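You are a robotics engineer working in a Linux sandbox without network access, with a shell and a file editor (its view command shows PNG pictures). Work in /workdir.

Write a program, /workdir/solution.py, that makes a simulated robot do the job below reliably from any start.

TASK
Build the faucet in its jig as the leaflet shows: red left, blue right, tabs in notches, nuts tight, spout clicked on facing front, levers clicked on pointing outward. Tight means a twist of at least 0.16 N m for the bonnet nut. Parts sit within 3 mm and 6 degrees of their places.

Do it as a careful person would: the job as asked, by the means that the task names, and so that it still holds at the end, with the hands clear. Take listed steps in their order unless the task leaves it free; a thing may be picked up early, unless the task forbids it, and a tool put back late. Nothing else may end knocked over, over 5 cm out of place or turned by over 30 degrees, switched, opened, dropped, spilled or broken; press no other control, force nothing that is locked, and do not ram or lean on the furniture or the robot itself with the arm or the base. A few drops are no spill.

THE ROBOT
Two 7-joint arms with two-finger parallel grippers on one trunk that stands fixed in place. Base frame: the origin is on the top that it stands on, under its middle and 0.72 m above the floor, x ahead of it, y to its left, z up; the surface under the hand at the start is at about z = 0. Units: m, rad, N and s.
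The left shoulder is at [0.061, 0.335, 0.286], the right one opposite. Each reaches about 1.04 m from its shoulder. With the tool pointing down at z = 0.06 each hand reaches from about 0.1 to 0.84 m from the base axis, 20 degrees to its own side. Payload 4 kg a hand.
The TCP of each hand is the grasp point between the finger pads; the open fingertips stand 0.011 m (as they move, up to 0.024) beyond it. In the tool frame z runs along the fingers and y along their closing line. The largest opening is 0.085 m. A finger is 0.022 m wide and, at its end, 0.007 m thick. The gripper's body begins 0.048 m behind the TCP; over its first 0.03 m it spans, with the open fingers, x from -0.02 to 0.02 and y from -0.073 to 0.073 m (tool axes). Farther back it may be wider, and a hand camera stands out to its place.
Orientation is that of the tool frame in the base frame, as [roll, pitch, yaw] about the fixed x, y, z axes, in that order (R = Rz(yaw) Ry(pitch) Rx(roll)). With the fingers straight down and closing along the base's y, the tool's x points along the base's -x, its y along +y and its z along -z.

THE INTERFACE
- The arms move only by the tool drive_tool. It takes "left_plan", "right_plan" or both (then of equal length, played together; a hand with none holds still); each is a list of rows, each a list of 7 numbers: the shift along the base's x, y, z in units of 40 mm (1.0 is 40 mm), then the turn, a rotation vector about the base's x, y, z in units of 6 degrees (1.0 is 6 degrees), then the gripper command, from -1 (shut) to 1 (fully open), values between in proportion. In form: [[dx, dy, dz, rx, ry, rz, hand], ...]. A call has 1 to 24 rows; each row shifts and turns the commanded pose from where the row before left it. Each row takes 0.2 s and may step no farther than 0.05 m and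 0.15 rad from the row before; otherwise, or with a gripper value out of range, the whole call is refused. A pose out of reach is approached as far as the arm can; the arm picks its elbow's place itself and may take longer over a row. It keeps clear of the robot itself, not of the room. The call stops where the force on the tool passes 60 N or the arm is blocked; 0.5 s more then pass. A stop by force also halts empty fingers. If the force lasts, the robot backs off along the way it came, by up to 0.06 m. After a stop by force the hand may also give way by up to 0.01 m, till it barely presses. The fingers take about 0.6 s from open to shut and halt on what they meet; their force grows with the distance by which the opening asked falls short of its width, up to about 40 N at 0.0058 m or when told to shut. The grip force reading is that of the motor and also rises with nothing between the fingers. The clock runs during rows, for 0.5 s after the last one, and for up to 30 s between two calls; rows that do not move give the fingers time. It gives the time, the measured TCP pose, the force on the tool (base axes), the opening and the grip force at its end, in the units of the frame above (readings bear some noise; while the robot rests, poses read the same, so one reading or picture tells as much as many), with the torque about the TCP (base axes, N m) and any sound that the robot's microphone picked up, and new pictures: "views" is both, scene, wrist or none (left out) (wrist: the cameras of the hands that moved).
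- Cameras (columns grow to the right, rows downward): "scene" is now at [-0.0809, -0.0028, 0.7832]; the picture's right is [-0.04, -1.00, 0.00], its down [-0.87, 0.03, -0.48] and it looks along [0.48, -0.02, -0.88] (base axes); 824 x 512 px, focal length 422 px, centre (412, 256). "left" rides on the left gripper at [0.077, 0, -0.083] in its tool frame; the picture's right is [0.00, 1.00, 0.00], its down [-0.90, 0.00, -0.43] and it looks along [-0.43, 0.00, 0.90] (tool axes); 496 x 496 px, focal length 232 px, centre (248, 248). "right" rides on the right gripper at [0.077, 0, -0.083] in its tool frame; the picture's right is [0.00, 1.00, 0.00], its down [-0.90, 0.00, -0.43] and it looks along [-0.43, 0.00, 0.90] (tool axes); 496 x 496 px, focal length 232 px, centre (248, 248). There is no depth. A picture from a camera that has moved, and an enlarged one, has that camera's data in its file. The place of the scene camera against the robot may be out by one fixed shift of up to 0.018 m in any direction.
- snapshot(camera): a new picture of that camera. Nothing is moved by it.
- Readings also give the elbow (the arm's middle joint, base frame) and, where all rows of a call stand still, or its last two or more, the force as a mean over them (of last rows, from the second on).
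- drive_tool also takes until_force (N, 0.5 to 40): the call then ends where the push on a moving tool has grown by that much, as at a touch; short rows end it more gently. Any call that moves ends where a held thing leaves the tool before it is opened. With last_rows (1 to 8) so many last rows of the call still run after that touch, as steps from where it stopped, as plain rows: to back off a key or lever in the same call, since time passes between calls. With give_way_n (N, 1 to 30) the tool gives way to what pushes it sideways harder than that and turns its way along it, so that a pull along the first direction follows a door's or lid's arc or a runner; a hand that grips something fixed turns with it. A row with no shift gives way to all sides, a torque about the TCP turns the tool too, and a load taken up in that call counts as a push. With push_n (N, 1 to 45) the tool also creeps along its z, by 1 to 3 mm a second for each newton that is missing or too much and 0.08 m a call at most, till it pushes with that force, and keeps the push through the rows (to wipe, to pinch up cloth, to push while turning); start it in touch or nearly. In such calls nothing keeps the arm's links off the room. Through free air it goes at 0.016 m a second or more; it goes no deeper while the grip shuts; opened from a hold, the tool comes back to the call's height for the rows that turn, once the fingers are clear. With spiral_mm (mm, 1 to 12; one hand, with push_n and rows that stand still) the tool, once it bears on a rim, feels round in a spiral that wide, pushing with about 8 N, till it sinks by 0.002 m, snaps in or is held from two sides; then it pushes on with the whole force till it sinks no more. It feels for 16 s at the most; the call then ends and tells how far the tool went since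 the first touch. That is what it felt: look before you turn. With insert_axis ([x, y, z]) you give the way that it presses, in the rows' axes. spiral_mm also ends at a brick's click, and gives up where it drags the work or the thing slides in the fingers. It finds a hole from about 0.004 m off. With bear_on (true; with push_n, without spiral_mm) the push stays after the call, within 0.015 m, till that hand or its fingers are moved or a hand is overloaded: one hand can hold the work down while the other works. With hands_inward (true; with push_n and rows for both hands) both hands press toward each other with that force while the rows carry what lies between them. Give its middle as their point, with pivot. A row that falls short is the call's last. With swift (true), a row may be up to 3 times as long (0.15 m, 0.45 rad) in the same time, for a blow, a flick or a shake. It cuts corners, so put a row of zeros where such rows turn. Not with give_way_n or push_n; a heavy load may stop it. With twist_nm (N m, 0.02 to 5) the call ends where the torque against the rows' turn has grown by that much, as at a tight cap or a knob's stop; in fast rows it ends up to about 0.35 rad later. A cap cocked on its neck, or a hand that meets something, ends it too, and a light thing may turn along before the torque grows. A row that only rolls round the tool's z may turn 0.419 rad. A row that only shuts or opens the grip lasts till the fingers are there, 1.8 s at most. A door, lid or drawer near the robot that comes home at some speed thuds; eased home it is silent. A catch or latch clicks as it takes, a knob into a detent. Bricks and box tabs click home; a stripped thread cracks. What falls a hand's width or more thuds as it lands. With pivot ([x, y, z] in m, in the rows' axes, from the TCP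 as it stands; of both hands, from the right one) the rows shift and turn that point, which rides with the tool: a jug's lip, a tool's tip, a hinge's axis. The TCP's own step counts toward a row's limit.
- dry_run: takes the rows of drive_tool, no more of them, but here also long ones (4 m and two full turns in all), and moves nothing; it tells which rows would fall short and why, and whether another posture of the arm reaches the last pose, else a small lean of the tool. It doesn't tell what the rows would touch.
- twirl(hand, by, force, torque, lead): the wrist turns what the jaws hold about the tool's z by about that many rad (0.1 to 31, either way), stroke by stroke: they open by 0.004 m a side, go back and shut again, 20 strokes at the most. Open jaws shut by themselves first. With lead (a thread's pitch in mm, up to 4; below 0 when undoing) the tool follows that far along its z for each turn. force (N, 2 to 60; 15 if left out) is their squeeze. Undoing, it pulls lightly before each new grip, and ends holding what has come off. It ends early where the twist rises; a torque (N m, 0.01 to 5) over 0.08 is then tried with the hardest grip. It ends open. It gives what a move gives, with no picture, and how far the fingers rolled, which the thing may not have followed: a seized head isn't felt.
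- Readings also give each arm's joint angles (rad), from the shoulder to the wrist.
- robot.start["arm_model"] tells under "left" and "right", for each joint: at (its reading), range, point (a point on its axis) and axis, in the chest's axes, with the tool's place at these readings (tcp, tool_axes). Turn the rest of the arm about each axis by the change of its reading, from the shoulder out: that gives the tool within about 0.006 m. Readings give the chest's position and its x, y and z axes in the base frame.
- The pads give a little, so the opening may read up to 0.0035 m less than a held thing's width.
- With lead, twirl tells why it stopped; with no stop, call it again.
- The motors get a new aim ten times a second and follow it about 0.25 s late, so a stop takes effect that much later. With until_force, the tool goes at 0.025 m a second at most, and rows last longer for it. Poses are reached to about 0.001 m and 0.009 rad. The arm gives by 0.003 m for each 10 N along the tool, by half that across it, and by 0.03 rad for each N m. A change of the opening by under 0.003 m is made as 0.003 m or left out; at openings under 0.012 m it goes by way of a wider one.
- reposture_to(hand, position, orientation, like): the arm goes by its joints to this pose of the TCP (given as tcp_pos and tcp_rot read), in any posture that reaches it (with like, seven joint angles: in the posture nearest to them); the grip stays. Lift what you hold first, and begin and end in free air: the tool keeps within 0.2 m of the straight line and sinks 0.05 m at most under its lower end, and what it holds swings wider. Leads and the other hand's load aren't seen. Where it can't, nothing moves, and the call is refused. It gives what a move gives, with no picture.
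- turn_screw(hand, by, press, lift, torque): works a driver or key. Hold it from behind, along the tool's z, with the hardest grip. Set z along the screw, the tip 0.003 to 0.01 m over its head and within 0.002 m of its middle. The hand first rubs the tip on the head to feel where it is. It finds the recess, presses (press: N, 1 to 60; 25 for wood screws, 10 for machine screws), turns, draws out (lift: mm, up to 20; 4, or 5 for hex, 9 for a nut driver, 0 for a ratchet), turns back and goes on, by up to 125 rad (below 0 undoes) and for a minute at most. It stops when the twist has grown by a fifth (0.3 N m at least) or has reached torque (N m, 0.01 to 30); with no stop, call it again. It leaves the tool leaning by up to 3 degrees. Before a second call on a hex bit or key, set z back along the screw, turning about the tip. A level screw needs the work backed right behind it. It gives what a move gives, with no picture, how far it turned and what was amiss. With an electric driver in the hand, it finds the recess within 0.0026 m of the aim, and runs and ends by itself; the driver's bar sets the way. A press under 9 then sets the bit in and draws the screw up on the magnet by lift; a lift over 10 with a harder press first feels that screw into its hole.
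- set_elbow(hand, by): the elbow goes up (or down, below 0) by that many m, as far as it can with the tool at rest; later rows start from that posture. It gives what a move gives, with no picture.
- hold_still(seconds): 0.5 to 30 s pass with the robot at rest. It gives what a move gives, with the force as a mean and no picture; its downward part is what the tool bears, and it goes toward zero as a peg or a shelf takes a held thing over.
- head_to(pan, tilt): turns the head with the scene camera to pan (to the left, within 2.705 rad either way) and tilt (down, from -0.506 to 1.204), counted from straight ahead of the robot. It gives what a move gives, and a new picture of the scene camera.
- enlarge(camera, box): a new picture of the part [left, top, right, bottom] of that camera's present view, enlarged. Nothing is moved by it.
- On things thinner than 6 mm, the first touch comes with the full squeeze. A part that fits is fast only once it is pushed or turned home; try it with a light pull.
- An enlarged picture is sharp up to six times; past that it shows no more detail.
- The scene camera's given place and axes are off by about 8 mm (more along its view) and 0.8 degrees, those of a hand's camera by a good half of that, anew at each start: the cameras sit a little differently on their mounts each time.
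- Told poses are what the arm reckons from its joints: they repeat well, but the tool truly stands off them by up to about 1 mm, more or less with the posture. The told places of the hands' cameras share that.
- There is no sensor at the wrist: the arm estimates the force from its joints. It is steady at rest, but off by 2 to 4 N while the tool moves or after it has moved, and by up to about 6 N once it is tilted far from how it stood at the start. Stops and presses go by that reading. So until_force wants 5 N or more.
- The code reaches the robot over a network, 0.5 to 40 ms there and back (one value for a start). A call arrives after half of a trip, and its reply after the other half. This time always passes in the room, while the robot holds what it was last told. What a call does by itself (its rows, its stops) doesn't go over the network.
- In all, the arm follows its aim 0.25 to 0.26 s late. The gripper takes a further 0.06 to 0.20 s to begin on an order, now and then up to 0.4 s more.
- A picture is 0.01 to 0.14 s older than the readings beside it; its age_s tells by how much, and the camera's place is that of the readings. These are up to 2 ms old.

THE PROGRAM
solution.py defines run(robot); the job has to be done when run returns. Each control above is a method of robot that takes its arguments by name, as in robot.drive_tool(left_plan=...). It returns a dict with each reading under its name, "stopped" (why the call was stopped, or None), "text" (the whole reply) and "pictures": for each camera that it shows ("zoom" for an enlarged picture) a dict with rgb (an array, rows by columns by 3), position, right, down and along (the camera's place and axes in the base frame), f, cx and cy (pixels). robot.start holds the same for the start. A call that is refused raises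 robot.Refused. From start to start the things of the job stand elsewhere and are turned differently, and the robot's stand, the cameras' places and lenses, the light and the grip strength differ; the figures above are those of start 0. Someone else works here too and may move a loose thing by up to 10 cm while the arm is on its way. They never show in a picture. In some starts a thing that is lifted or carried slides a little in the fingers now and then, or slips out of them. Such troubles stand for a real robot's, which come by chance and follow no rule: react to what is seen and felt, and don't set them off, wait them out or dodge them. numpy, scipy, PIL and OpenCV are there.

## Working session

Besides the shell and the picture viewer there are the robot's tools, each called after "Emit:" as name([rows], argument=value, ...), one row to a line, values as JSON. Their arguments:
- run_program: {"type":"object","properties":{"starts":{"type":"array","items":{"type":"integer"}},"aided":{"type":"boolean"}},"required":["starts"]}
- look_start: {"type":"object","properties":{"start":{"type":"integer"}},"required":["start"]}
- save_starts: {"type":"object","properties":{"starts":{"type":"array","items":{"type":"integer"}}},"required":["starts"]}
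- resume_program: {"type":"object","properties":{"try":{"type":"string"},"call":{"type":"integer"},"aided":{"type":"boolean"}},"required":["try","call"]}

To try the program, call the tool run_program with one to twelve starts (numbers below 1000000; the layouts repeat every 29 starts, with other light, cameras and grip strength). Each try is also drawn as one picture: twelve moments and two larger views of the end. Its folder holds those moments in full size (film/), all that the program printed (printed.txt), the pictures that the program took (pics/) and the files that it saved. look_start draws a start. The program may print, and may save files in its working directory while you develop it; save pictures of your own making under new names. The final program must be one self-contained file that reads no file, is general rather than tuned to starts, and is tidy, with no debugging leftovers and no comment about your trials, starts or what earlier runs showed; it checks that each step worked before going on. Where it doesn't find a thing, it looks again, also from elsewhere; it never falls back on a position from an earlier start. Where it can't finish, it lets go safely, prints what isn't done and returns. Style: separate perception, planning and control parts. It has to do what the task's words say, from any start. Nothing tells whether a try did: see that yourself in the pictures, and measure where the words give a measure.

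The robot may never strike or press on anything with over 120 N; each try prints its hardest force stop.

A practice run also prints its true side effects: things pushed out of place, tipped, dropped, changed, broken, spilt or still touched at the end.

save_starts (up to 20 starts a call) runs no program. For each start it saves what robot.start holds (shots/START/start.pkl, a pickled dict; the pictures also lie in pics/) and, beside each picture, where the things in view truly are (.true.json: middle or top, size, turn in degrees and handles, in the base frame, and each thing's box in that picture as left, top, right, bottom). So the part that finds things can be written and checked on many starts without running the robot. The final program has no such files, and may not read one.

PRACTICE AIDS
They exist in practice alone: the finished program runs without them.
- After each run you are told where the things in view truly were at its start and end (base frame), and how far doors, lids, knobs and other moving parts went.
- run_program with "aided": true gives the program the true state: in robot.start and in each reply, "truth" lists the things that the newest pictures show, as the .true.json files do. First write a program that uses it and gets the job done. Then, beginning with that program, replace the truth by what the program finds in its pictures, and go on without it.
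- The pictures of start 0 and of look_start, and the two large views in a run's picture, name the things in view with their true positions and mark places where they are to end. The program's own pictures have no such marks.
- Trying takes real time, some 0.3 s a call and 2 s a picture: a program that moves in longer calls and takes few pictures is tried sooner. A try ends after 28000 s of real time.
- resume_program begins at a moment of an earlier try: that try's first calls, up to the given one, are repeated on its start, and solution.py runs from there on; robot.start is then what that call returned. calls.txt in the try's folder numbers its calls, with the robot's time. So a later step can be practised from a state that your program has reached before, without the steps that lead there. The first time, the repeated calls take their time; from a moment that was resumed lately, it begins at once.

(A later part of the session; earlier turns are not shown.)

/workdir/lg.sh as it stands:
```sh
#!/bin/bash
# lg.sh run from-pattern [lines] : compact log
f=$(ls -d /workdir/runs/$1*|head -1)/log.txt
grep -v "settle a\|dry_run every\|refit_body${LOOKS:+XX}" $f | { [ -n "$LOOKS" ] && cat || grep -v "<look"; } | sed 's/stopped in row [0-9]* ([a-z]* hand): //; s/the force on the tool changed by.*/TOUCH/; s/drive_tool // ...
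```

```bash
cd /workdir; sed -n 1,330p src/e_control.py
```

```text
# ======================================================================================
# Control: moving an arm, and carrying the steps out.
# ======================================================================================

ATTEMPTS = 14              # moves spent on one place before it is given up
NUT_TORQUE = 0.35          # N m; comfortably over what the leaflet calls tight


class Setback(Exception):
    """Something did not go as planned; the step is looked at and tried again."""


class Impasse(Exception):
    """The job cannot go on."""


class Arm:
    """One arm with its gripper and camera."""
    EASY_JOINTS = np.radians([10, 28, -45, 82, 20, 80, -55])    # hand ahead, elbow up and a little out

    def __init__(self, robot, hand, reply):
        self.robot, self.hand = robot, hand
        self.reach, self.lens = Reach(robot.start, hand), Lens()
        self.reply, self.clicks = robot.start, 0
        self.whole_view = View(robot.start['pictures'][hand], self.lens)
        self.mount = inverse(self.pose) @ self.whole_view.pose
        self.reply = reply
        self.aim, self.command = self.state, 1.0
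        self.easy_pose = to_pose([420, self.reach.side * 120, 340, 0, 0, 180])

    @property
    def pose(self):
        pose = shift(*np.multiply(self.reply[self.hand + '_tcp_pos'], 1000))
        pose[:3, :3] = Rotation.from_euler('xyz', self.reply[self.hand + '_tcp_rot']).as_matrix()
        return pose

    @property
    def joints(self):
        return np.degrees(self.reply[self.hand + '_joint angles'])

    @property
    def state(self):
        return self.reach.state(self.pose, self.joints[6])

    @property
    def is_contorted(self):
        """Whether the shoulder or the wrist has flipped over, so that joints run into their ends."""
        _, raising, upper_roll, _, lower_roll, bending, _ = self.joints
        return abs(upper_roll) > (100 if raising < 0 else 155) or abs(lower_roll) > (90 if bending < 0 else 140)

    @property
    def opening(self):
        return self.reply[self.hand + '_opening'] * 1000

    @property
    def force(self):
        return np.array(self.reply[self.hand + '_ft_force'])

    def note(self, reply):
        self.reply = reply
        self.clicks += any(line.startswith('heard') and ('snap' in line or 'click' in line)
                           for line in reply['text'].splitlines())
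        return reply['stopped']

    def rows(self, states):
        poses = [to_pose(state) for state in [self.aim, *states]]
        return [[*map(float, np.r_[(second - first)[:3, 3] / 40, rotation_vector(second @ inverse(first)) / 6]),
                 self.command] for first, second in itertools.pairwise(poses)]

    def drive(self, states, **options):
        """Pass through the states; give the reason if the arm was stopped."""
        for first in range(0, len(states), 24):
            chunk = states[first:first + 24]
            stopped = self.note(self.robot.drive_tool(**{self.hand + '_plan': self.rows(chunk)}, **options))
            self.aim = chunk[-1]
            if stopped or 'push_n' in options or 'out of reach' in self.reply['text']:
                self.aim = to_state(self.pose, self.aim[5] if not stopped else self.state[5])
                return stopped
        return None

    def move(self, pose, step=20.0, **options):
        """Go straight to a nearby pose."""
        return self.drive(between(self.aim, to_state(pose, self.aim[5]), step, 6), **options)

    def mind_elbow(self):
        """Bring the elbow back up if it has wandered, lest it swing out into the room."""
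        swivel = self.reach.swivel(self.pose, np.multiply(self.reply[self.hand + '_elbow'], 1000))
        if not -20 < swivel < 60:
            self.note(self.robot.set_elbow(hand=self.hand, by=0.1))
            self.aim = self.state

    def take_easy_posture(self):
        """Go by the joints to a high pose with room to move every way. The hand must be high already."""
        stopped = self.note(self.robot.reposture_to(
            hand=self.hand, position=(self.easy_pose[:3, 3] / 1000).tolist(), like=self.EASY_JOINTS.tolist(),
            orientation=Rotation.from_matrix(self.easy_pose[:3, :3]).as_euler('xyz').tolist()))
        self.aim = self.state
        return stopped

    def follow(self, corners):
        """Go along a route, gently off and on at each corner."""
        for corner in corners:
            self.mind_elbow()
            states = between(self.aim, corner, 38, 7.5)
            if len(states) > 2:
                states = [(self.aim + states[0]) / 2, *states[:-1], (states[-2] + corner) / 2, corner]
            stopped = self.drive(states)
            if stopped:
                return stopped
        for _ in range(4):
            if np.linalg.norm(self.pose[:3, 3] - self.aim[:3]) < 2:
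                break
            before = self.pose[:3, 3]
            self.drive([self.aim])
            if np.linalg.norm(self.pose[:3, 3] - before) < 0.5:
                self.aim = self.state
        return None

    def park(self):
        """Lift the hand and take it out to its own side."""
        height = max(self.aim[2], 400)
        self.follow([np.r_[self.aim[:2], height, self.aim[3:]],
                     np.array([350, self.reach.side * 400, height, 0, 0, self.aim[5]])])

    def settle(self, pose, point, tolerance):
        """Bring the tool to a pose so that a point of its frame is where it should be."""
        for gain in (1.0, 0.7, 0.6, 0.5):
            miss = apply(pose, point) - apply(self.pose, point)
            twist = rotation_vector(pose @ inverse(self.pose))
            twist *= np.linalg.norm(twist) > 0.7
            if np.linalg.norm(miss * [1, 1, 0.6]) < tolerance and not twist.any():
                break
            pivot = apply(self.pose, point)
            change = shift(*(pivot + gain * miss)) @ turn(*gain * twist) @ shift(*-pivot)
            stopped = self.move(change @ to_pose(self.aim))
            if stopped:
                return stopped
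        return None

    def advance(self, vector, force, step=5.0):
        """Shift the tool till the push on it has grown by a force; give the reason if it was stopped."""
        return self.move(shift(*vector) @ to_pose(self.aim), step, until_force=force)

    def feel_for_hole(self):
        """Push down lightly and go round in a spiral till the held part sinks."""
        return self.drive([self.aim] * 6, push_n=8, insert_axis=[0, 0, -1], spiral_mm=3)

    def bear_down(self, force, depth):
        """Push down ever harder, till the tool has sunk that far, something clicks, or it stays put.

        The arm gives sideways under the load, and each step makes up for that to keep the push straight.
        """
        start, idle, clicks, stalls = self.pose[:3, 3], self.force, self.clicks, 0
        for _ in range(30):
            before, push = self.pose[:3, 3], self.force - idle
            if stalls > 2 or self.clicks > clicks or start[2] - before[2] >= depth:
                break
            sideways = 0.7 * (start - before)[:2] + 0.05 * push[:2]
            if self.move(shift(*sideways, -np.clip(0.35 * (force - push[2]), -2, 4)) @ to_pose(self.aim)):
                break
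            stalls += push[2] > force - 5 and before[2] - self.pose[2, 3] < 0.2
        self.move(self.pose)

    def grip(self, opening):
        self.command = float(np.clip(opening / 42.5 - 1, -1, 1))
        return self.drive([self.aim])

    def can_follow(self, poses):
        """Ask the robot whether the arm gets through these poses."""
        states = [self.aim, *[self.reach.state(pose) for pose in poses]]
        states = [state for pair in itertools.pairwise(states) for state in between(*pair, 250, 60)]
        try:
            return 'fall short' not in self.robot.dry_run(**{self.hand + '_plan': self.rows(states[:24])})['text']
        except self.robot.Refused:
            return True

    def twirl(self, **options):
        stopped = self.note(self.robot.twirl(hand=self.hand, **options))
        self.aim, self.command = self.state, float(np.clip(self.opening / 42.5 - 1, -1, 1))
        return stopped

    def look(self, point, radius):
        """An enlarged picture of the room round a point."""
        whole, local = self.whole_view, apply(inverse(self.pose @ self.mount @ self.lens.offset), point)
        size = np.array(whole.rgb.shape[1::-1])
        half = int(np.clip(whole.focal * radius / local[2], 25, size.min() / 2 - 1))
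        corner = np.clip(whole.centre + whole.focal * local[:2] / local[2] - half, 0, size - 2 * half).astype(int)
        reply = self.robot.enlarge(camera=self.hand, box=[*corner.tolist(), *(corner + 2 * half).tolist()])
        return View(reply['pictures']['zoom'], self.lens, Thing(gripper_shape(round(self.opening)), self.pose))


class Builder:
    """Carries out the leaflet's steps with one arm, while the other stays out of the way."""

    def __init__(self, robot):
        self.robot, self.world = robot, World()
        self.places = leaflet_places(make_kinds())
        self.filled = {}                 # the part on each place that is done
        self.arm = None
        self.held = self.in_hand = None  # the part between the fingers, and its pose in the tool frame
        self.width = 0.0                 # its width there
        self.failed_grips = []           # tool poses in which a part could not be taken

    # ---- moving ----------------------------------------------------------------------

    def check_hold(self, stopped):
        if self.held and ('left the tool' in (stopped or '') or self.arm.opening < self.width - 5):
            self.world.loose.remove(self.held)
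            self.held = None
            raise Setback('the part slipped out of the fingers')

    def check(self, stopped, what):
        self.check_hold(stopped)
        if stopped:
            raise Setback(f'{what}: {stopped}')

    def go(self, state):
        """Go to a state if there is a free way; tell whether there was."""
        arm = self.arm
        route = plan_route(self.world, arm.reach, arm.aim, state, arm.opening, self.held, self.in_hand)
        if route is not None:
            self.check(arm.follow(route), 'the hand was stopped on its way')
        return route is not None

    def untangle(self):
        """Give a contorted arm its easy posture back, high over the table."""
        arm = self.arm
        if arm.is_contorted and self.go(np.r_[arm.easy_pose[:3, 3], arm.aim[3:]]):
            if np.linalg.norm((arm.pose - arm.easy_pose)[:3, 3] * [0.4, 0.4, 1]) < 50:
                self.check(arm.take_easy_posture(), 'the arm was stopped')

    def travel(self, pose):
        self.untangle()
        if not self.go(self.arm.reach.state(pose)):
            raise Setback('there is no free way for the hand')
        miss = inverse(pose) @ self.arm.pose
        if np.linalg.norm(miss[:3, 3]) > 15 or np.linalg.norm(rotation_vector(miss)) > 10:
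            raise Setback('the arm does not get there')

    def withdraw(self, opening):
        """Let go, and draw the fingers back the way they point."""
        if self.held:
            self.held.pose, self.held = self.arm.pose @ self.in_hand, None
        self.arm.grip(opening)
        self.arm.move(to_pose(self.arm.aim) @ shift(z=-BACK_OFF), 12)

    # ---- looking ---------------------------------------------------------------------

    def find_kit(self):
        """Find the board with the head's camera, and choose the arm that is in front of the faucet."""
        reply, arms = self.robot.start, []
        for hand in ('left', 'right'):
            arms.append(Arm(self.robot, hand, reply))
            arms[-1].park()
            reply = arms[-1].reply
        for pan, tilt in ((0, 1.05), (0.3, 0.95), (-0.3, 0.95), (0, 1.2)):
            view = View(self.robot.head_to(pan=pan, tilt=tilt)['pictures']['scene'], Lens())
            self.world.put_board(shift(420))
            if find_board(self.world, [view], 200, around(60), 4) > 0.3:
                self.arm = arms[0] if self.world.body.pose[1, 1] < 0 else arms[1]
                return self.check(self.arm.take_easy_posture(), 'the arm was stopped')
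        raise Impasse('the board is not in sight')

    def views_from(self, stops):
        """Pictures from those of the stops (tool pose, aim, radius) to which there is a way."""
        arm, views = self.arm, []
        for tool, point, radius in stops:
            self.untangle()
            if self.go(arm.reach.state(tool)):
                if arm.opening < 80:
                    arm.grip(85)
                views.append(arm.look(point, radius))
        return views

    def wide_views(self, round_):
        return self.views_from(plan_sweep(self.world, self.arm.reach, self.arm.pose, round_))

    def close_views(self, thing, radius):
        tools = plan_views(self.world, self.arm.reach, self.arm.mount, thing, self.arm.pose, radius)
        return self.views_from([(tool, thing.middle, radius) for tool in tools])

    def learn_kit(self):
        """Measure the board and the body with the hand's camera, and that camera's own errors."""
        world = self.world
        for round_ in range(3):
            wide = self.wide_views(round_)
            balance_colours(world, wide)
            find_board(world, wide, 45, [-3, 0, 3], 1.5)
            close = self.views_from([
                (world.body.pose @ shift(z=height) @ turn(z=twist) @ DOWN, apply(world.body.pose, 85 * UP), 80)
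                for twist, height in ((90, 260), (170, 200), (260, 200), (10, 200))])
            if calibrate(world, close, wide) > 0.5:
                world.loose = spot_parts(world, wide, self.missing())
                return
        raise Impasse('the faucet body could not be measured')

    def missing(self):
        """The kinds of the parts that are still needed and whose whereabouts are not known."""
        wanted = [place.kind for place in self.places if place not in self.filled]
        for part in self.world.loose:
            wanted.remove(part.kind)
        return wanted

    def survey(self, place):
        """Look for the missing parts, from elsewhere too, till they are found or one for a place is."""
        world = self.world
        for round_ in range(6):
            views = self.wide_views(round_)
            world.loose = [part for part in world.loose if still_there(world, views, part)]
            for fallen in (False, True):
                world.loose += spot_parts(world, views, self.missing(), fallen)
            if round_ == 0 and place.kind in self.missing():
                self.look_on(place)
            if not self.missing() or round_ >= 2 and any(part.kind is place.kind for part in world.loose):
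                return
            if round_ == 2:
                world.phantoms = []
        raise Impasse(f'no loose {place.kind.name} is to be seen')

    def look_on(self, place):
        """See whether a missing part has come to lie on its place."""
        part = Part(place.kind, place.poses(self.world)[0])
        if self.examine(part, place, place.entry, 1.3 * LEAST_QUALITY):
            self.world.loose.append(part)

    def inspect(self, part):
        """Measure a loose part from close by; tell whether it is there."""
        kind, world = part.kind, self.world
```

```bash
cd /workdir; sed -n 331,642p src/e_control.py; cat dev.py tail.py build.sh
```

```text
        views = self.close_views(part, kind.shape.radius + 22)
        best = 1.1 * LEAST_QUALITY, None
        for attitudes_, radius in ((kind.rests, 9), (kind.rests + kind.tumbles, 20)):
            poses = [placed(pose, part.middle - pose[:3, :3] @ kind.shape.middle) for pose in attitudes_]
            seen = locate(world, kind, views, [part.pose, *poses], radius, np.arange(-12, 13, 2.4),
                          world.things(but=part))
            best = seen if seen[0] > best[0] else best
            if best[0] > 0.55:
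                break
        if best[1]:
            part.pose = best[1].pose
        return best[1] is not None

    def examine(self, part, place, highest, least=LEAST_QUALITY):
        """Measure the body, and a part that is at its place or up to some height over it; tell whether it is."""
        world, scene = self.world, joined(part, self.world.body)
        views = self.close_views(scene, scene.shape.radius + 4)
        refit_body(world, views, but=part)
        home = place.nearest(world, part.pose)
        spins = (-14, -7, 0, 7, 14) if place.period else around(5, 60) if place.finish == 'screw' else (0,)
        share, seen = max((locate(world, part.kind, views, [shift(z=height) @ home @ turn(z=spin) for spin in spins],
                                  3, np.arange(-1.5, 6.1, 1.5), world.things(but=part))
                           for height in np.arange(0, highest, 7.5)), key=lambda found: found[0])
        if share > least:
            part.pose = seen.pose
        return share > least

    def look_in_hand(self):
        """Measure how the held part sits between the fingers; look again if it has moved much."""
        arm, part = self.arm, self.held
        for widening in (16, 28, 20):
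            part.pose = before = arm.pose @ self.in_hand
            view = arm.look(apply(before, part.shape.middle * [0, 0, 0.8]), min(part.shape.radius, 48) + widening)
            share = fit_in_hand(part, view, self.width)
            if share > 0.6 * LEAST_QUALITY:
                self.in_hand = inverse(arm.pose) @ part.pose
            if share > LEAST_QUALITY and np.linalg.norm((part.pose - before)[:3, 3]) < 6:
                return

    # ---- handling --------------------------------------------------------------------

    def is_possible(self, part, transfer):
        """Whether the arm gets through a transfer, with a grip that has not failed before."""
        first, last = part.pose @ transfer.grasp.pose, transfer.goal @ transfer.grasp.pose
        for tool in self.failed_grips:
            change = inverse(tool) @ first
            if np.linalg.norm(change[:3, 3]) < 6 and np.linalg.norm(rotation_vector(change)) < 12:
                return False
        return self.arm.can_follow([first @ shift(z=-BACK_OFF), first, shift(z=60) @ first,
                                    shift(z=60) @ last, last, last @ shift(z=-BACK_OFF)])

    def take(self, part, transfer):
        """Grip a part, after a last look at it from just above. For a flat one the fingers feel for the floor."""
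        arm, grasp, before, others = self.arm, transfer.grasp, part.pose, self.world.things(but=part)
        self.failed_grips.append(part.pose @ grasp.pose)
        part.misses += 1
        arm.grip(transfer.opening)
        self.travel(part.pose @ grasp.pose @ shift(z=-BACK_OFF))
        view = arm.look(part.middle, min(part.shape.radius, 60) + 14)
        fit(part, [view], [1, 1, 0.3, 0.5, 0.5, 1.5], others, start=1.5)
        if quality(part, [view], others) < 0.6 * LEAST_QUALITY or np.linalg.norm((part.pose - before)[:3, 3]) > 3.5:
            part.pose = before
            raise Setback('the part is no longer where it was')
        tool, tips = part.pose @ grasp.pose, [0, 0, fingertip(grasp.width)]
        self.check(arm.settle(tool @ shift(z=-BACK_OFF), tips, 1.0), 'the hand was stopped above the part')
        flat = np.max(part.points[:, 2] - self.world.floor(part.middle)) < 7
        stopped = arm.advance((BACK_OFF + 4 * flat) * tool[:3, 2], 9)
        if stopped and np.linalg.norm(arm.pose[:3, 3] - tool[:3, 3]) > 2.5 + 2 * flat:
            arm.move(tool @ shift(z=-BACK_OFF), 12)
            raise Setback('the fingers met something on their way to the part')
        if flat:
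            arm.move(arm.pose @ shift(z=fingertip(arm.opening) - fingertip(grasp.width)))
        else:
            arm.settle(tool, tips, 0.8)
        arm.grip(0)
        if not grasp.width - 4 < arm.opening < grasp.width + 2:
            self.withdraw(transfer.opening)
            raise Setback('the fingers did not close on the part')
        self.failed_grips.pop()
        self.held, self.width, part.misses = part, grasp.width, 0
        self.in_hand = shift(*(inverse(arm.pose) @ tool)[:3, 3] * [1, 0, 1]) @ inverse(grasp.pose)

    def lift(self, height):
        start = to_pose(self.arm.aim)
        for rise, step in ((min(height, 12), 4), (height, 12)):
            self.check(self.arm.move(shift(z=rise) @ start, step), 'the part could not be lifted')

    def hold_at(self, pose):
        """Bring the held part to a pose."""
        stopped = self.arm.settle(pose @ inverse(self.in_hand), self.in_hand[:3, 3], 0.55)
        self.check(stopped, 'the part was stopped')

    def set_down(self, goal, release):
        """Put the held part down in a free spot."""
        part = self.held
        self.travel(shift(z=25) @ goal @ inverse(self.in_hand))
        self.look_in_hand()
        self.hold_at(shift(z=8) @ goal)
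        self.check_hold(self.arm.advance([0, 0, -9.5], 5, step=2))
        self.withdraw(release)
        part.staged = True

    def height_over(self, place):
        return place.error(self.world, self.arm.pose @ self.in_hand)[1]

    def push_on(self, place):
        """Lower the held part on to its place till it meets resistance."""
        self.check_hold(self.arm.advance([0, 0, -self.height_over(place) - 2], 6, step=4))

    def insert(self, place, goal):
        """Put the held part on its place, feeling for the way if it lands on a rim."""
        for _ in range(2):
            self.travel(shift(z=place.entry + 12) @ goal @ inverse(self.in_hand))
            self.look_in_hand()
            if lean(self.arm.pose @ self.in_hand) < 10:
                break
        for attempt in range(4):
            self.hold_at(shift(z=place.entry + 4) @ place.nearest(self.world, self.arm.pose @ self.in_hand))
            self.push_on(place)
            if self.height_over(place) > place.engaged:
                self.look_in_hand()
            if self.height_over(place) > place.engaged and attempt > 0:
                self.arm.feel_for_hole()
                self.push_on(place)
            if self.height_over(place) <= place.engaged:
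                return
            self.lift(place.entry + 5 - self.height_over(place))
        raise Setback('the part does not go on to its place')

    def screw_tight(self):
        """Turn the held nut till the twist rises; tell whether it did."""
        for _ in range(4):
            stopped = self.arm.twirl(by=31, force=15, torque=NUT_TORQUE, lead=1.5)
            if stopped:
                return 'rose to the torque' in stopped
        return False

    def drive_home(self, place, release):
        """Push or screw the held part home, and let go of it.

        Under a hard push a part slides between the pads, till the fingertips or the palm bear on it.
        """
        arm, part = self.arm, self.held
        if place.finish == 'screw':
            part.fast = self.screw_tight()
            self.in_hand = inverse(arm.pose) @ place.nearest(self.world, part.pose)
        elif place.push and angle_between(arm.pose[:3, 2], -UP) < 15:
            arm.bear_down(place.push, self.height_over(place) + (12 if place.finish == 'click' else 2))
        self.withdraw(release)

    def press(self, part, place):
        """Turn a part right under the shut fingertips, and press it on till it clicks."""
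        arm = self.arm
        tool = plan_touch(self.world, arm.reach, part)
        arm.grip(0)
        self.travel(shift(z=15) @ tool)
        arm.settle(shift(z=6) @ tool, [0, 0, fingertip(0)], 0.8)
        arm.advance([0, 0, -10], 6, step=3)
        turned, touching = place.error(self.world, part.pose)[3], shift(z=-2) @ to_pose(arm.aim)
        if abs(turned) > 1.5:
            arm.move(touching)
            arm.move(touching @ turn(z=turned))
        arm.bear_down(50, place.engaged + 3)
        arm.move(shift(z=25) @ tool, 10)

    def rework(self, part, place):
        """Take hold of a part that is on its place, turn it right and drive it home.

        A nut that has gone tight short of home sits askew, and is undone first.
        """
        goal = place.nearest(self.world, part.pose)
        transfer = plan_transfer(self.world, self.arm.reach, part, grasps(part, 0), lambda grasp: [(0, goal)],
                                 functools.partial(self.is_possible, part))
        if transfer is None:
            self.failed_grips = []
            raise Setback('the fingers cannot get at the part')
        self.take(part, transfer)
        if place.finish == 'screw' and part.fast:
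            part.fast = False
            self.arm.twirl(by=-8, force=30, lead=-1.5)
            return self.withdraw(transfer.release)
        self.hold_at(shift(z=max(self.height_over(place), 0) + 0.5) @ goal)
        self.push_on(place)
        self.drive_home(place, transfer.release)

    def make_room(self, part):
        """Move the loose part that is nearest to another one out of its way."""
        world = self.world
        gaps = {other: other.distance(part.points, 70.0).min() for other in world.loose
                if other is not part and other.kind.steadiness and not other.staged}
        other = min(gaps, key=gaps.get, default=None)
        if other and gaps[other] < 70 and self.inspect(other):
            transfer = plan_standing(world, self.arm.reach, other, functools.partial(self.is_possible, other))
            other.staged = True
            if transfer:
                self.take(other, transfer)
                self.lift(LIFT)
                self.set_down(transfer.goal, transfer.release)

    # ---- the steps -------------------------------------------------------------------

    def fetch(self, place):
        """Move a loose part one move nearer to a place; give the part if it is on that place now."""
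        world = self.world
        if place.kind in self.missing():
            self.survey(place)
        home = apply(world.body.pose, place.home[:3, 3])
        part = min((part for part in world.loose if part.kind is place.kind),
                   key=lambda part: np.linalg.norm(part.middle - home) / (1 + 3 * part.staged))
        if part.misses > 2 or not self.inspect(part):
            world.loose.remove(part)
            world.phantoms.append(part)
            raise Setback('the part is not where it was expected')
        if place.holds(world, part.pose):
            return part
        transfer, mounts = plan_step(world, self.arm.reach, part, place, functools.partial(self.is_possible, part))
        if transfer is None:
            self.failed_grips = []
            self.make_room(part)
            raise Setback('the fingers cannot get at the part')
        self.take(part, transfer)
        part.fast = False
        self.lift(LIFT)
        if not mounts:
            self.set_down(transfer.goal, transfer.release)
            return None
        self.insert(place, transfer.goal)
        self.drive_home(place, transfer.release)
        return part

    def fill(self, place):
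        """Get a part home at a place, and see that it is."""
        world, part = self.world, None
        for _ in range(ATTEMPTS):
            clicks = self.arm.clicks
            try:
                if part is None:
                    part = self.fetch(place)
                elif place.finish == 'click' and not place.push and abs(place.error(world, part.pose)[3]) < 4:
                    self.press(part, place)
                else:
                    self.rework(part, place)
                if part is None:
                    continue
                part.fast |= place.finish == 'click' and self.arm.clicks > clicks
                if not self.examine(part, place, place.engaged):
                    raise Setback('the part is not to be seen at its place')
                if not place.holds(world, part.pose):
                    part = None
                elif place.is_met(world, part.pose) and (part.fast or place.finish in ('', 'press')):
                    world.loose.remove(part)
                    world.mounted.append(part)
                    part.pose, self.filled[place] = place.nearest(world, part.pose), part
                    return
            except (Setback, self.robot.Refused, ValueError, cv2.error) as setback:
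                print(f'{place.name}: {setback}')
                self.make_safe()
                part = None
        raise Impasse(f'the {place.name} could not be fitted')

    def make_safe(self):
        """Put down what the hand holds, and get the hand into free air."""
        arm, world, part = self.arm, self.world, self.held
        if part:
            part.pose = arm.pose @ self.in_hand
            goal = world.resting(part.shape, placed(part.pose, 0), free_spots(world, arm.reach, part)[0])
            try:
                self.lift(LIFT)
                self.set_down(goal, self.width + 12)
            except Setback:
                if self.held:
                    arm.advance([0, 0, -arm.pose[2, 3]], 6)
                    self.withdraw(self.width + 8)
        elif min(Obstacles(world, world.things()).hand_room(arm.pose, arm.opening)) < Obstacles.AMPLE:
            arm.move(to_pose(arm.aim) @ shift(z=-BACK_OFF), 12)

    def review(self, place):
        """See that a part is still right after the later steps; if it is not, fit it again."""
        world, part = self.world, self.filled[place]
        for _ in range(2):
            if self.examine(part, place, place.engaged) and place.is_met(world, part.pose):
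                return
        world.mounted.remove(part)
        world.loose.append(self.filled.pop(place))
        self.fill(place)

    def build(self):
        self.find_kit()
        self.learn_kit()
        if self.missing():
            self.survey(self.places[0])
        for place in self.places:
            self.fill(place)
        for place in self.places[-4:-1]:
            self.review(place)

    def finish(self):
        """Take the hand clear, and tell what is not done."""
        if self.arm:
            self.make_safe()
            self.arm.park()
        left = [place.name for place in self.places if place not in self.filled]
        print('Not fitted: ' + ', '.join(left) if left else 'The faucet is built.')


def run(robot):
    builder = Builder(robot)
    try:
        builder.build()
    except Exception as trouble:
        print(f'Giving up: {trouble}')
    builder.finish()
import sys,pickle,time;sys.path.insert(0,'/workdir')
from faucet import *
from show import sheet
np.set_printoptions(precision=2,suppress=True,linewidth=170)
def load(run): return pickle.load(open(f'/workdir/runs/{run}/rec.pkl','rb'))
def mkview(z,lens):
    hand=None
    if 'tp' in z:
        T=np.eye(4);T[:3,:3]=z['tR'];T[:3,3]=z['tp']*1000;hand=Thing(gripper_shape(round(z.get('opening',.085)*1000)),T)
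    return View(z,lens,hand)
def overlay(view,things,blockers=(),S=1,col=(0,255,0),crop=None):
    im=cv2.resize(view.rgb,None,fx=S,fy=S,interpolation=cv2.INTER_CUBIC)
    for t in things:
        o=Outline(t,view,[b for b in blockers if b is not t],count=int(500*S))
        for u in view.project(apply(t.pose,o.points)):
            cv2.circle(im,tuple(np.round(((u+.5)*S-.5)*16).astype(int)),8,col,-1,cv2.LINE_AA,4)
    if crop is not None:
        u=(view.project(crop[0])*S).astype(int);h=int(crop[1]/view.pixel_size(crop[0])*S)
        im=np.pad(im,((h,h),(h,h),(0,0)))[max(u[1],0):u[1]+2*h,max(u[0],0):u[0]+2*h]
    return im
KINDS=make_kinds()
NAME={'red valve cartridge':'red cartridge','blue valve cartridge':'blue cartridge','packing ring':'ring','bonnet nut':'nut','handle bell':'bell','spout collar':'collar','lift rod':'rod','gooseneck spout':'spout','red dot lever':'red lever','blue dot lever':'blue lever'}
YAW0={'red cartridge':90,'blue cartridge':90,'spout':-90,'red lever':180}
def terr(name,thing,t):
    per={'nut':60,'cartridge':180,'lever':360,'spout':360}.get(name.split()[-1]);tilt=angle_between(thing.pose[:3,2],UP)
    yaw=wrap(heading(thing.pose[:3,0])-t['yaw']-YAW0.get(name,0),per) if per and t['tilt']<45 else 0
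    return np.r_[thing.middle-np.array(t['centre'])*1000,tilt-t['tilt'],yaw]
def tpose(name,t):
    P=turn(z=t['yaw']+YAW0.get(name,0));return placed(P,np.array(t['centre'])*1000-apply(P,KINDS[name].shape.middle))
def gains(views,board):
    c=[]
    for v in views:
        P=apply(board.pose,np.array(list(itertools.product(range(-300,301,20),range(-120,121,20),[12.]))));P=P[v.covers(P)]
        c.append(sample(v.rgb,v.project(P)[None])[0])
    c=np.concatenate(c).astype(float);m=np.median(c/c.mean(1,keepdims=True),0);return (1/m).astype('f4'),np.median(c,0)
import glob
def looks(run):
    d=glob.glob(f'/workdir/runs/{run}*')[0];return pickle.load(open(d+'/looks.pkl','rb'))['looks']
def lview(z,like=None):
    like=like or z
    v=View.__new__(View);v.rgb=cv2.imdecode(z['png'],1);v.told,v.focal,v.centre=z['told'],z['focal'],z['centre']
    v.lens=Lens();v.lens.offset,v.lens.gains=like['offset'],like['gains'];v.hand=Thing(gripper_shape(round(z['opening'])),z['tool']);return v
def lworld(z):
    w=World();w.put_board(z['board']);w.body.pose=z['body']
    w.loose=[Part(KINDS[n],p) for n,p in z['loose']];w.mounted=[Part(KINDS[n],p) for n,p in z['mounted']];return w
def held(z): return Part(KINDS[z['held'][0]],z['tool']@z['held'][1])
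def lreach(z,s=1): return Reach(pickle.load(open(f'/workdir/shots/{s%29}/start.pkl','rb')),z['hand'])
def truth_of(z,name,near):
    T=[t for t in z['truth'] if NAME.get(t['name'])==name];return min(T,key=lambda t:np.linalg.norm(np.array(t['centre'])*1000-near))


# ---- dev tail ----
import pickle, time, sys, os, traceback
np.set_printoptions(precision=1, suppress=True, linewidth=200)
_D = dict(depth=0, calls=0, looks=[], truth=None, b=None, t0=time.time(), wait=0.0, f=None, marks=[])
_NAME = {'red cartridge':'red valve cartridge','blue cartridge':'blue valve cartridge','ring':'packing ring','nut':'bonnet nut','bell':'handle bell','collar':'spout collar','rod':'lift rod','spout':'gooseneck spout','red lever':'red dot lever','blue lever':'blue dot lever'}
_YAW0 = {'red cartridge':90,'blue cartridge':90,'spout':-90,'red lever':180}
def _log(*a):
    if _D['f'] is None: _D['f'] = open('log.txt', 'w')
    _D['f'].write('%4d ' % _D['calls'] + ' ' * _D['depth'] + ' '.join(str(round(x, 2)) if isinstance(x, (float, np.floating)) else str(x) for x in a) + '\n'); _D['f'].flush()
def _pp(p): return np.r_[p[:3, 3], lean(p), heading(p[:3, 0])]
def _terr(part, pose=None):
    T = [t for t in _D['truth'] or [] if t['name'] == _NAME[part.kind.name]]
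    if not T: return ''
    p = Thing(part.shape, part.pose if pose is None else pose); n = part.kind.name
    t = min(T, key=lambda t: np.linalg.norm(np.array(t['centre']) * 1000 - p.middle))
    per = {'nut':60,'cartridge':180,'lever':360,'spout':360}.get(n.split()[-1])
    yaw = wrap(heading(p.pose[:3, 0]) - t['yaw'] - _YAW0.get(n, 0), per) if per and t['tilt'] < 45 else 0
    return 'ERR' + str(np.r_[p.middle - np.array(t['centre']) * 1000, lean(p.pose) - t['tilt'], yaw])
class _Proxy:
    def __init__(s, r): s._r = r; s.start = r.start; s.Refused = r.Refused; _D['truth'] = r.start.get('truth')
    def __getattr__(s, n):
        f = getattr(s._r, n)
        def call(**k):
            t = time.time(); _D['calls'] += 1
            try: r = f(**k)
            except Exception as e: _log('REFUSED', n, e); raise
            _D['wait'] += time.time() - t
            if r.get('pictures') and 'truth' in r: _D['truth'] = r['truth']
            if n == 'dry_run': _log('dry_run', r['text'][:300].replace('\n', ' | '))
            elif n != 'enlarge':
                if n == 'drive_tool' and sys._getframe(2).f_code.co_name == 'grip' and sys._getframe(3).f_code.co_name == 'take': _log('grip', r[_D['b'].arm.hand + '_opening'] * 1000)
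                h = k.get('hand') or ('left' if 'left_plan' in k else 'right')
                b = _D['b']
                if b and b.arm and h == b.arm.hand:
                    el = np.array(r[h + '_elbow']) * 1000; P = shift(*np.array(r[h + '_tcp_pos']) * 1000); P[:3, :3] = Rotation.from_euler('xyz', r[h + '_tcp_rot']).as_matrix(); sw = b.arm.reach.swivel(P, el)
                    if n == 'set_elbow': _log('ELBOW set from', _D.get('sw'), 'to', sw, el, 'moved', (P - b.arm.pose)[:3, 3])
                    _D['sw'] = sw
                    _D.setdefault('q', []).append((_D['calls'], n, P, np.degrees(r[h + '_joint angles']), sw, el))
                    if el[0] < _D.get('elx', -60) - 15: _D['elx'] = el[0]; _log('ELBOW back', el, sw, P[:3, 3])
                ex = [l for l in r['text'].splitlines() if l.startswith('heard') or 'reach' in l or 'felt' in l or 'note' in l]
                if n != 'set_elbow' and (r.get('stopped') or ex or len(k) > 1):
                    _log('.', n, {a: b for a, b in k.items() if 'plan' not in a and a not in ('hand', 'insert_axis')}, 't', r['time_s'], np.array(r[h + '_tcp_pos']) * 1000, 'F', np.array(r[h + '_ft_force']), 'w', r[h + '_opening'] * 1000, str(r.get('stopped'))[:70], [e[:150] for e in ex] or '')
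            return r
        return call
def _wrap(owner, name, before=None, after=None):
    f = getattr(owner, name) if owner else globals()[name]
    def g(*a, **k):
        if before: _log(name, *before(*a, **k))
        _D['depth'] += bool(before); t = time.process_time()
        try: r = f(*a, **k)
        except Setback as e:
            if not getattr(e, 'seen', 0): e.seen = 1; _log('SETBACK', name, e)
            raise
        except Exception as e:
            if not getattr(e, 'seen', 0): e.seen = 1; _log('CRASH', traceback.format_exc()[-1500:])
            raise
        finally: _D['depth'] -= bool(before)
        if after:
            x = after(r, *a, **k)
            if x is not None: _log('<' + name, *x, '(%.1fs)' % (time.process_time() - t) if time.process_time() - t > 1 else '')
        return r
    setattr(owner, name, g) if owner else globals().__setitem__(name, g)
def _snap(b):
    w = b.world
    return dict(board=w.board.pose.copy(), body=w.body.pose.copy(), loose=[(p.kind.name, p.pose.copy()) for p in w.loose], mounted=[(p.kind.name, p.pose.copy()) for p in w.mounted],
                held=b.held and (b.held.kind.name, b.in_hand.copy()), offset=b.arm.lens.offset.copy(), gains=b.arm.lens.gains.copy(), hand=b.arm.hand, filled=[p.name for p in b.filled], calls=_D['calls'])
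def _look(v, arm, *a, **k):
    tag = [f.name for f in traceback.extract_stack() if f.name not in ('g', '_look')][-4:]
    _D['looks'].append(dict(png=cv2.imencode('.png', v.rgb, [16, 1])[1], told=v.told, focal=v.focal, centre=v.centre, tool=arm.pose, opening=arm.opening, tag=tag, truth=_D['truth'], **_snap(_D['b'])))
    return [len(_D['looks']) - 1, arm.state]
_wrap(Arm, 'look', after=_look)
_init = Builder.__init__
def _binit(s, r): _init(s, r); _D['b'] = s
Builder.__init__ = _binit
def _mark(b, place): _D['marks'].append(_snap(b)); return [place.name, '=' * 20, 't', b.arm.reply['time_s'], 'cpu', time.process_time(), 'wait', _D['wait']]
_wrap(Builder, 'fill', before=_mark)
for _n in ('survey', 'inspect', 'examine', 'take', 'set_down', 'insert', 'drive_home', 'press', 'rework', 'make_safe', 'learn_kit', 'review', 'make_room', 'look_on', 'build', 'finish'):
    if hasattr(Builder, _n): _wrap(Builder, _n, before=lambda *a, **k: [])
_wrap(Builder, 'take', after=lambda r, b, p, t: ['opening', b.arm.opening, 'of', t.grasp.width])
_wrap(Builder, 'examine', after=lambda r, b, p, pl, *a: [r, "off place", np.array(pl.error(b.world, p.pose)), 'fast', p.fast, _terr(p)])
_wrap(Builder, 'push_on', after=lambda r, b, pl, *a: ['at', np.array(pl.error(b.world, b.arm.pose @ b.in_hand))])
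_wrap(Builder, 'hold_at', after=lambda r, b, pose: ['miss', (b.arm.pose @ b.in_hand - pose)[:3, 3], rotation_vector(b.arm.pose @ b.in_hand @ inverse(pose))])
_wrap(None, "locate", after=lambda r, w, kind, views, *a, **k: [kind.name, r[0], *([_pp(r[1].pose), _terr(r[1])] if r[1] else [])])
_wrap(None, 'find_board', after=lambda r, w, *a: [r, _pp(w.board.pose)])
_wrap(None, 'calibrate', after=lambda r, w, c, *a: [r, _pp(w.body.pose), _pp(w.board.pose), c[0].lens.offset[:3, 3], rotation_vector(c[0].lens.offset)])
_wrap(None, 'refit_body', after=lambda r, w, *a, **k: [r, _pp(w.body.pose)])
_wrap(None, 'spot_parts', before=lambda *a, **k: [], after=lambda r, *a, **k: [[p.kind.name for p in r]])
_wrap(None, 'quality', after=lambda r, p, *a, **k: [r, _pp(p.pose), _terr(p) if isinstance(p, Part) else ''] if sys._getframe(2).f_code.co_name != 'fit_in_hand' else None)
def _fih(r, p, v, *a):
    c = inverse(v.hand.pose) @ p.pose @ inverse(_D['b'].in_hand); o = _D['b'].in_hand[:3, 3]
    return [r, 'change', apply(c, o) - o, rotation_vector(c), _terr(p)]
_wrap(None, 'fit_in_hand', after=_fih)
def _ps(r, w, reach, p, *a):
    t = r[0]
    return ['mounts', r[1], 'cost', t.cost, 'w', t.grasp.width, 'lean', lean(t.goal), 'open', t.opening, t.release, reach.state(p.pose @ t.grasp.pose), reach.state(t.goal @ t.grasp.pose)] if t else ['NONE']
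_wrap(Arm, 'take_easy_posture', before=lambda a: [a.joints.round(), a.state], after=lambda r, a: [r, a.joints.round(), a.state])
_wrap(None, 'plan_step', after=_ps)
_wrap(None, 'plan_route', after=lambda r, *a: None if r is not None else ['NONE', a[2], a[3]])
_mv = Arm.move
def _move(arm, pose, *a, **k):
    if sys._getframe(1).f_code.co_name == 'bear_down':
        r = _mv(arm, pose, *a, **k); _log('bear aim', arm.aim[:3], 'at', arm.pose[:3, 3], 'F', arm.force, r or ''); return r
    if sys._getframe(1).f_code.co_name != 'settle': return _mv(arm, pose, *a, **k)
    p0, a0 = arm.pose, to_pose(arm.aim); r = _mv(arm, pose, *a, **k); p1 = arm.pose
    _log('settle asked', (pose - a0)[:3, 3].round(1), rotation_vector(pose @ inverse(a0)), 'got', (p1 - p0)[:3, 3], rotation_vector(p1 @ inverse(p0)), 'lag', (p1 - pose)[:3, 3], rotation_vector(p1 @ inverse(pose)))
    return r
Arm.move = _move
_ch = Builder.check_hold
def _check_hold(b, stopped):
    try: _ch(b, stopped)
    except Setback: _log('SLIP at', b.arm.state, 'in', [f.name for f in traceback.extract_stack() if f.name != 'g'][-5:-1]); raise
Builder.check_hold = _check_hold
_run = run
def run(robot):
    try:
        if os.path.exists('/workdir/hook.py'): exec(open('/workdir/hook.py').read(), globals())
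        _run(_Proxy(robot))
    except Exception: _log(traceback.format_exc()); print(traceback.format_exc()[-600:])
    finally:
        import resource; _log('RSS', resource.getrusage(0).ru_maxrss // 1024)
        _log('END cpu', time.process_time(), 'wait', _D['wait'], 'real', time.time() - _D['t0'])
        pickle.dump(dict(looks=_D['looks'], marks=_D['marks'], q=_D.get('q')), open('looks.pkl', 'wb'))
#!/bin/sh
# ./build.sh: faucet.py and a dev solution.py; ./build.sh final: the clean solution.py
cd /workdir; cat src/[a-z]_*.py > faucet.py
if [ "$1" = final ]; then cp faucet.py solution.py; else cat faucet.py tail.py > solution.py; fi
```

```bash
cd /workdir; ls t/ runs | tail -80; LOOKS=1 ./lg.sh "026*start18" "" 2000 | grep -n "fill spout" 
```

```text
014_start1
015_start1
016_start1
017_start1
018_start0
018_start10
018_start11
018_start13
018_start19
018_start24
018_start3
018_start7
019_start1
020_start1
020_start2
020_start4
021_start0
021_start10
021_start11
021_start2
021_start24
021_start3
021_start7
022_start0
022_start10
022_start11
022_start2
022_start24
022_start3
022_start7
023_start0
023_start15
023_start22
023_start24
023_start32
023_start36
023_start39
023_start48
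024_start0
024_start3
025_start0
026_start13
026_start15
026_start18
026_start26
026_start29
026_start32
026_start36
026_start8
027_start15
027_start29

t/:
a.py
cart0.npy
e1.py
e2.py
e3.py
e4.py
e5.py
e6.py
e7.py
ed.py
mon.txt
o1
o2
p1.txt
q.py
rec1.pkl
rec2.pkl
src_020
src_022
src_023
stat.py
t_exam.py
t_route.py
t_route2.py
t_score.py
t_thr.py
yaws.py
```

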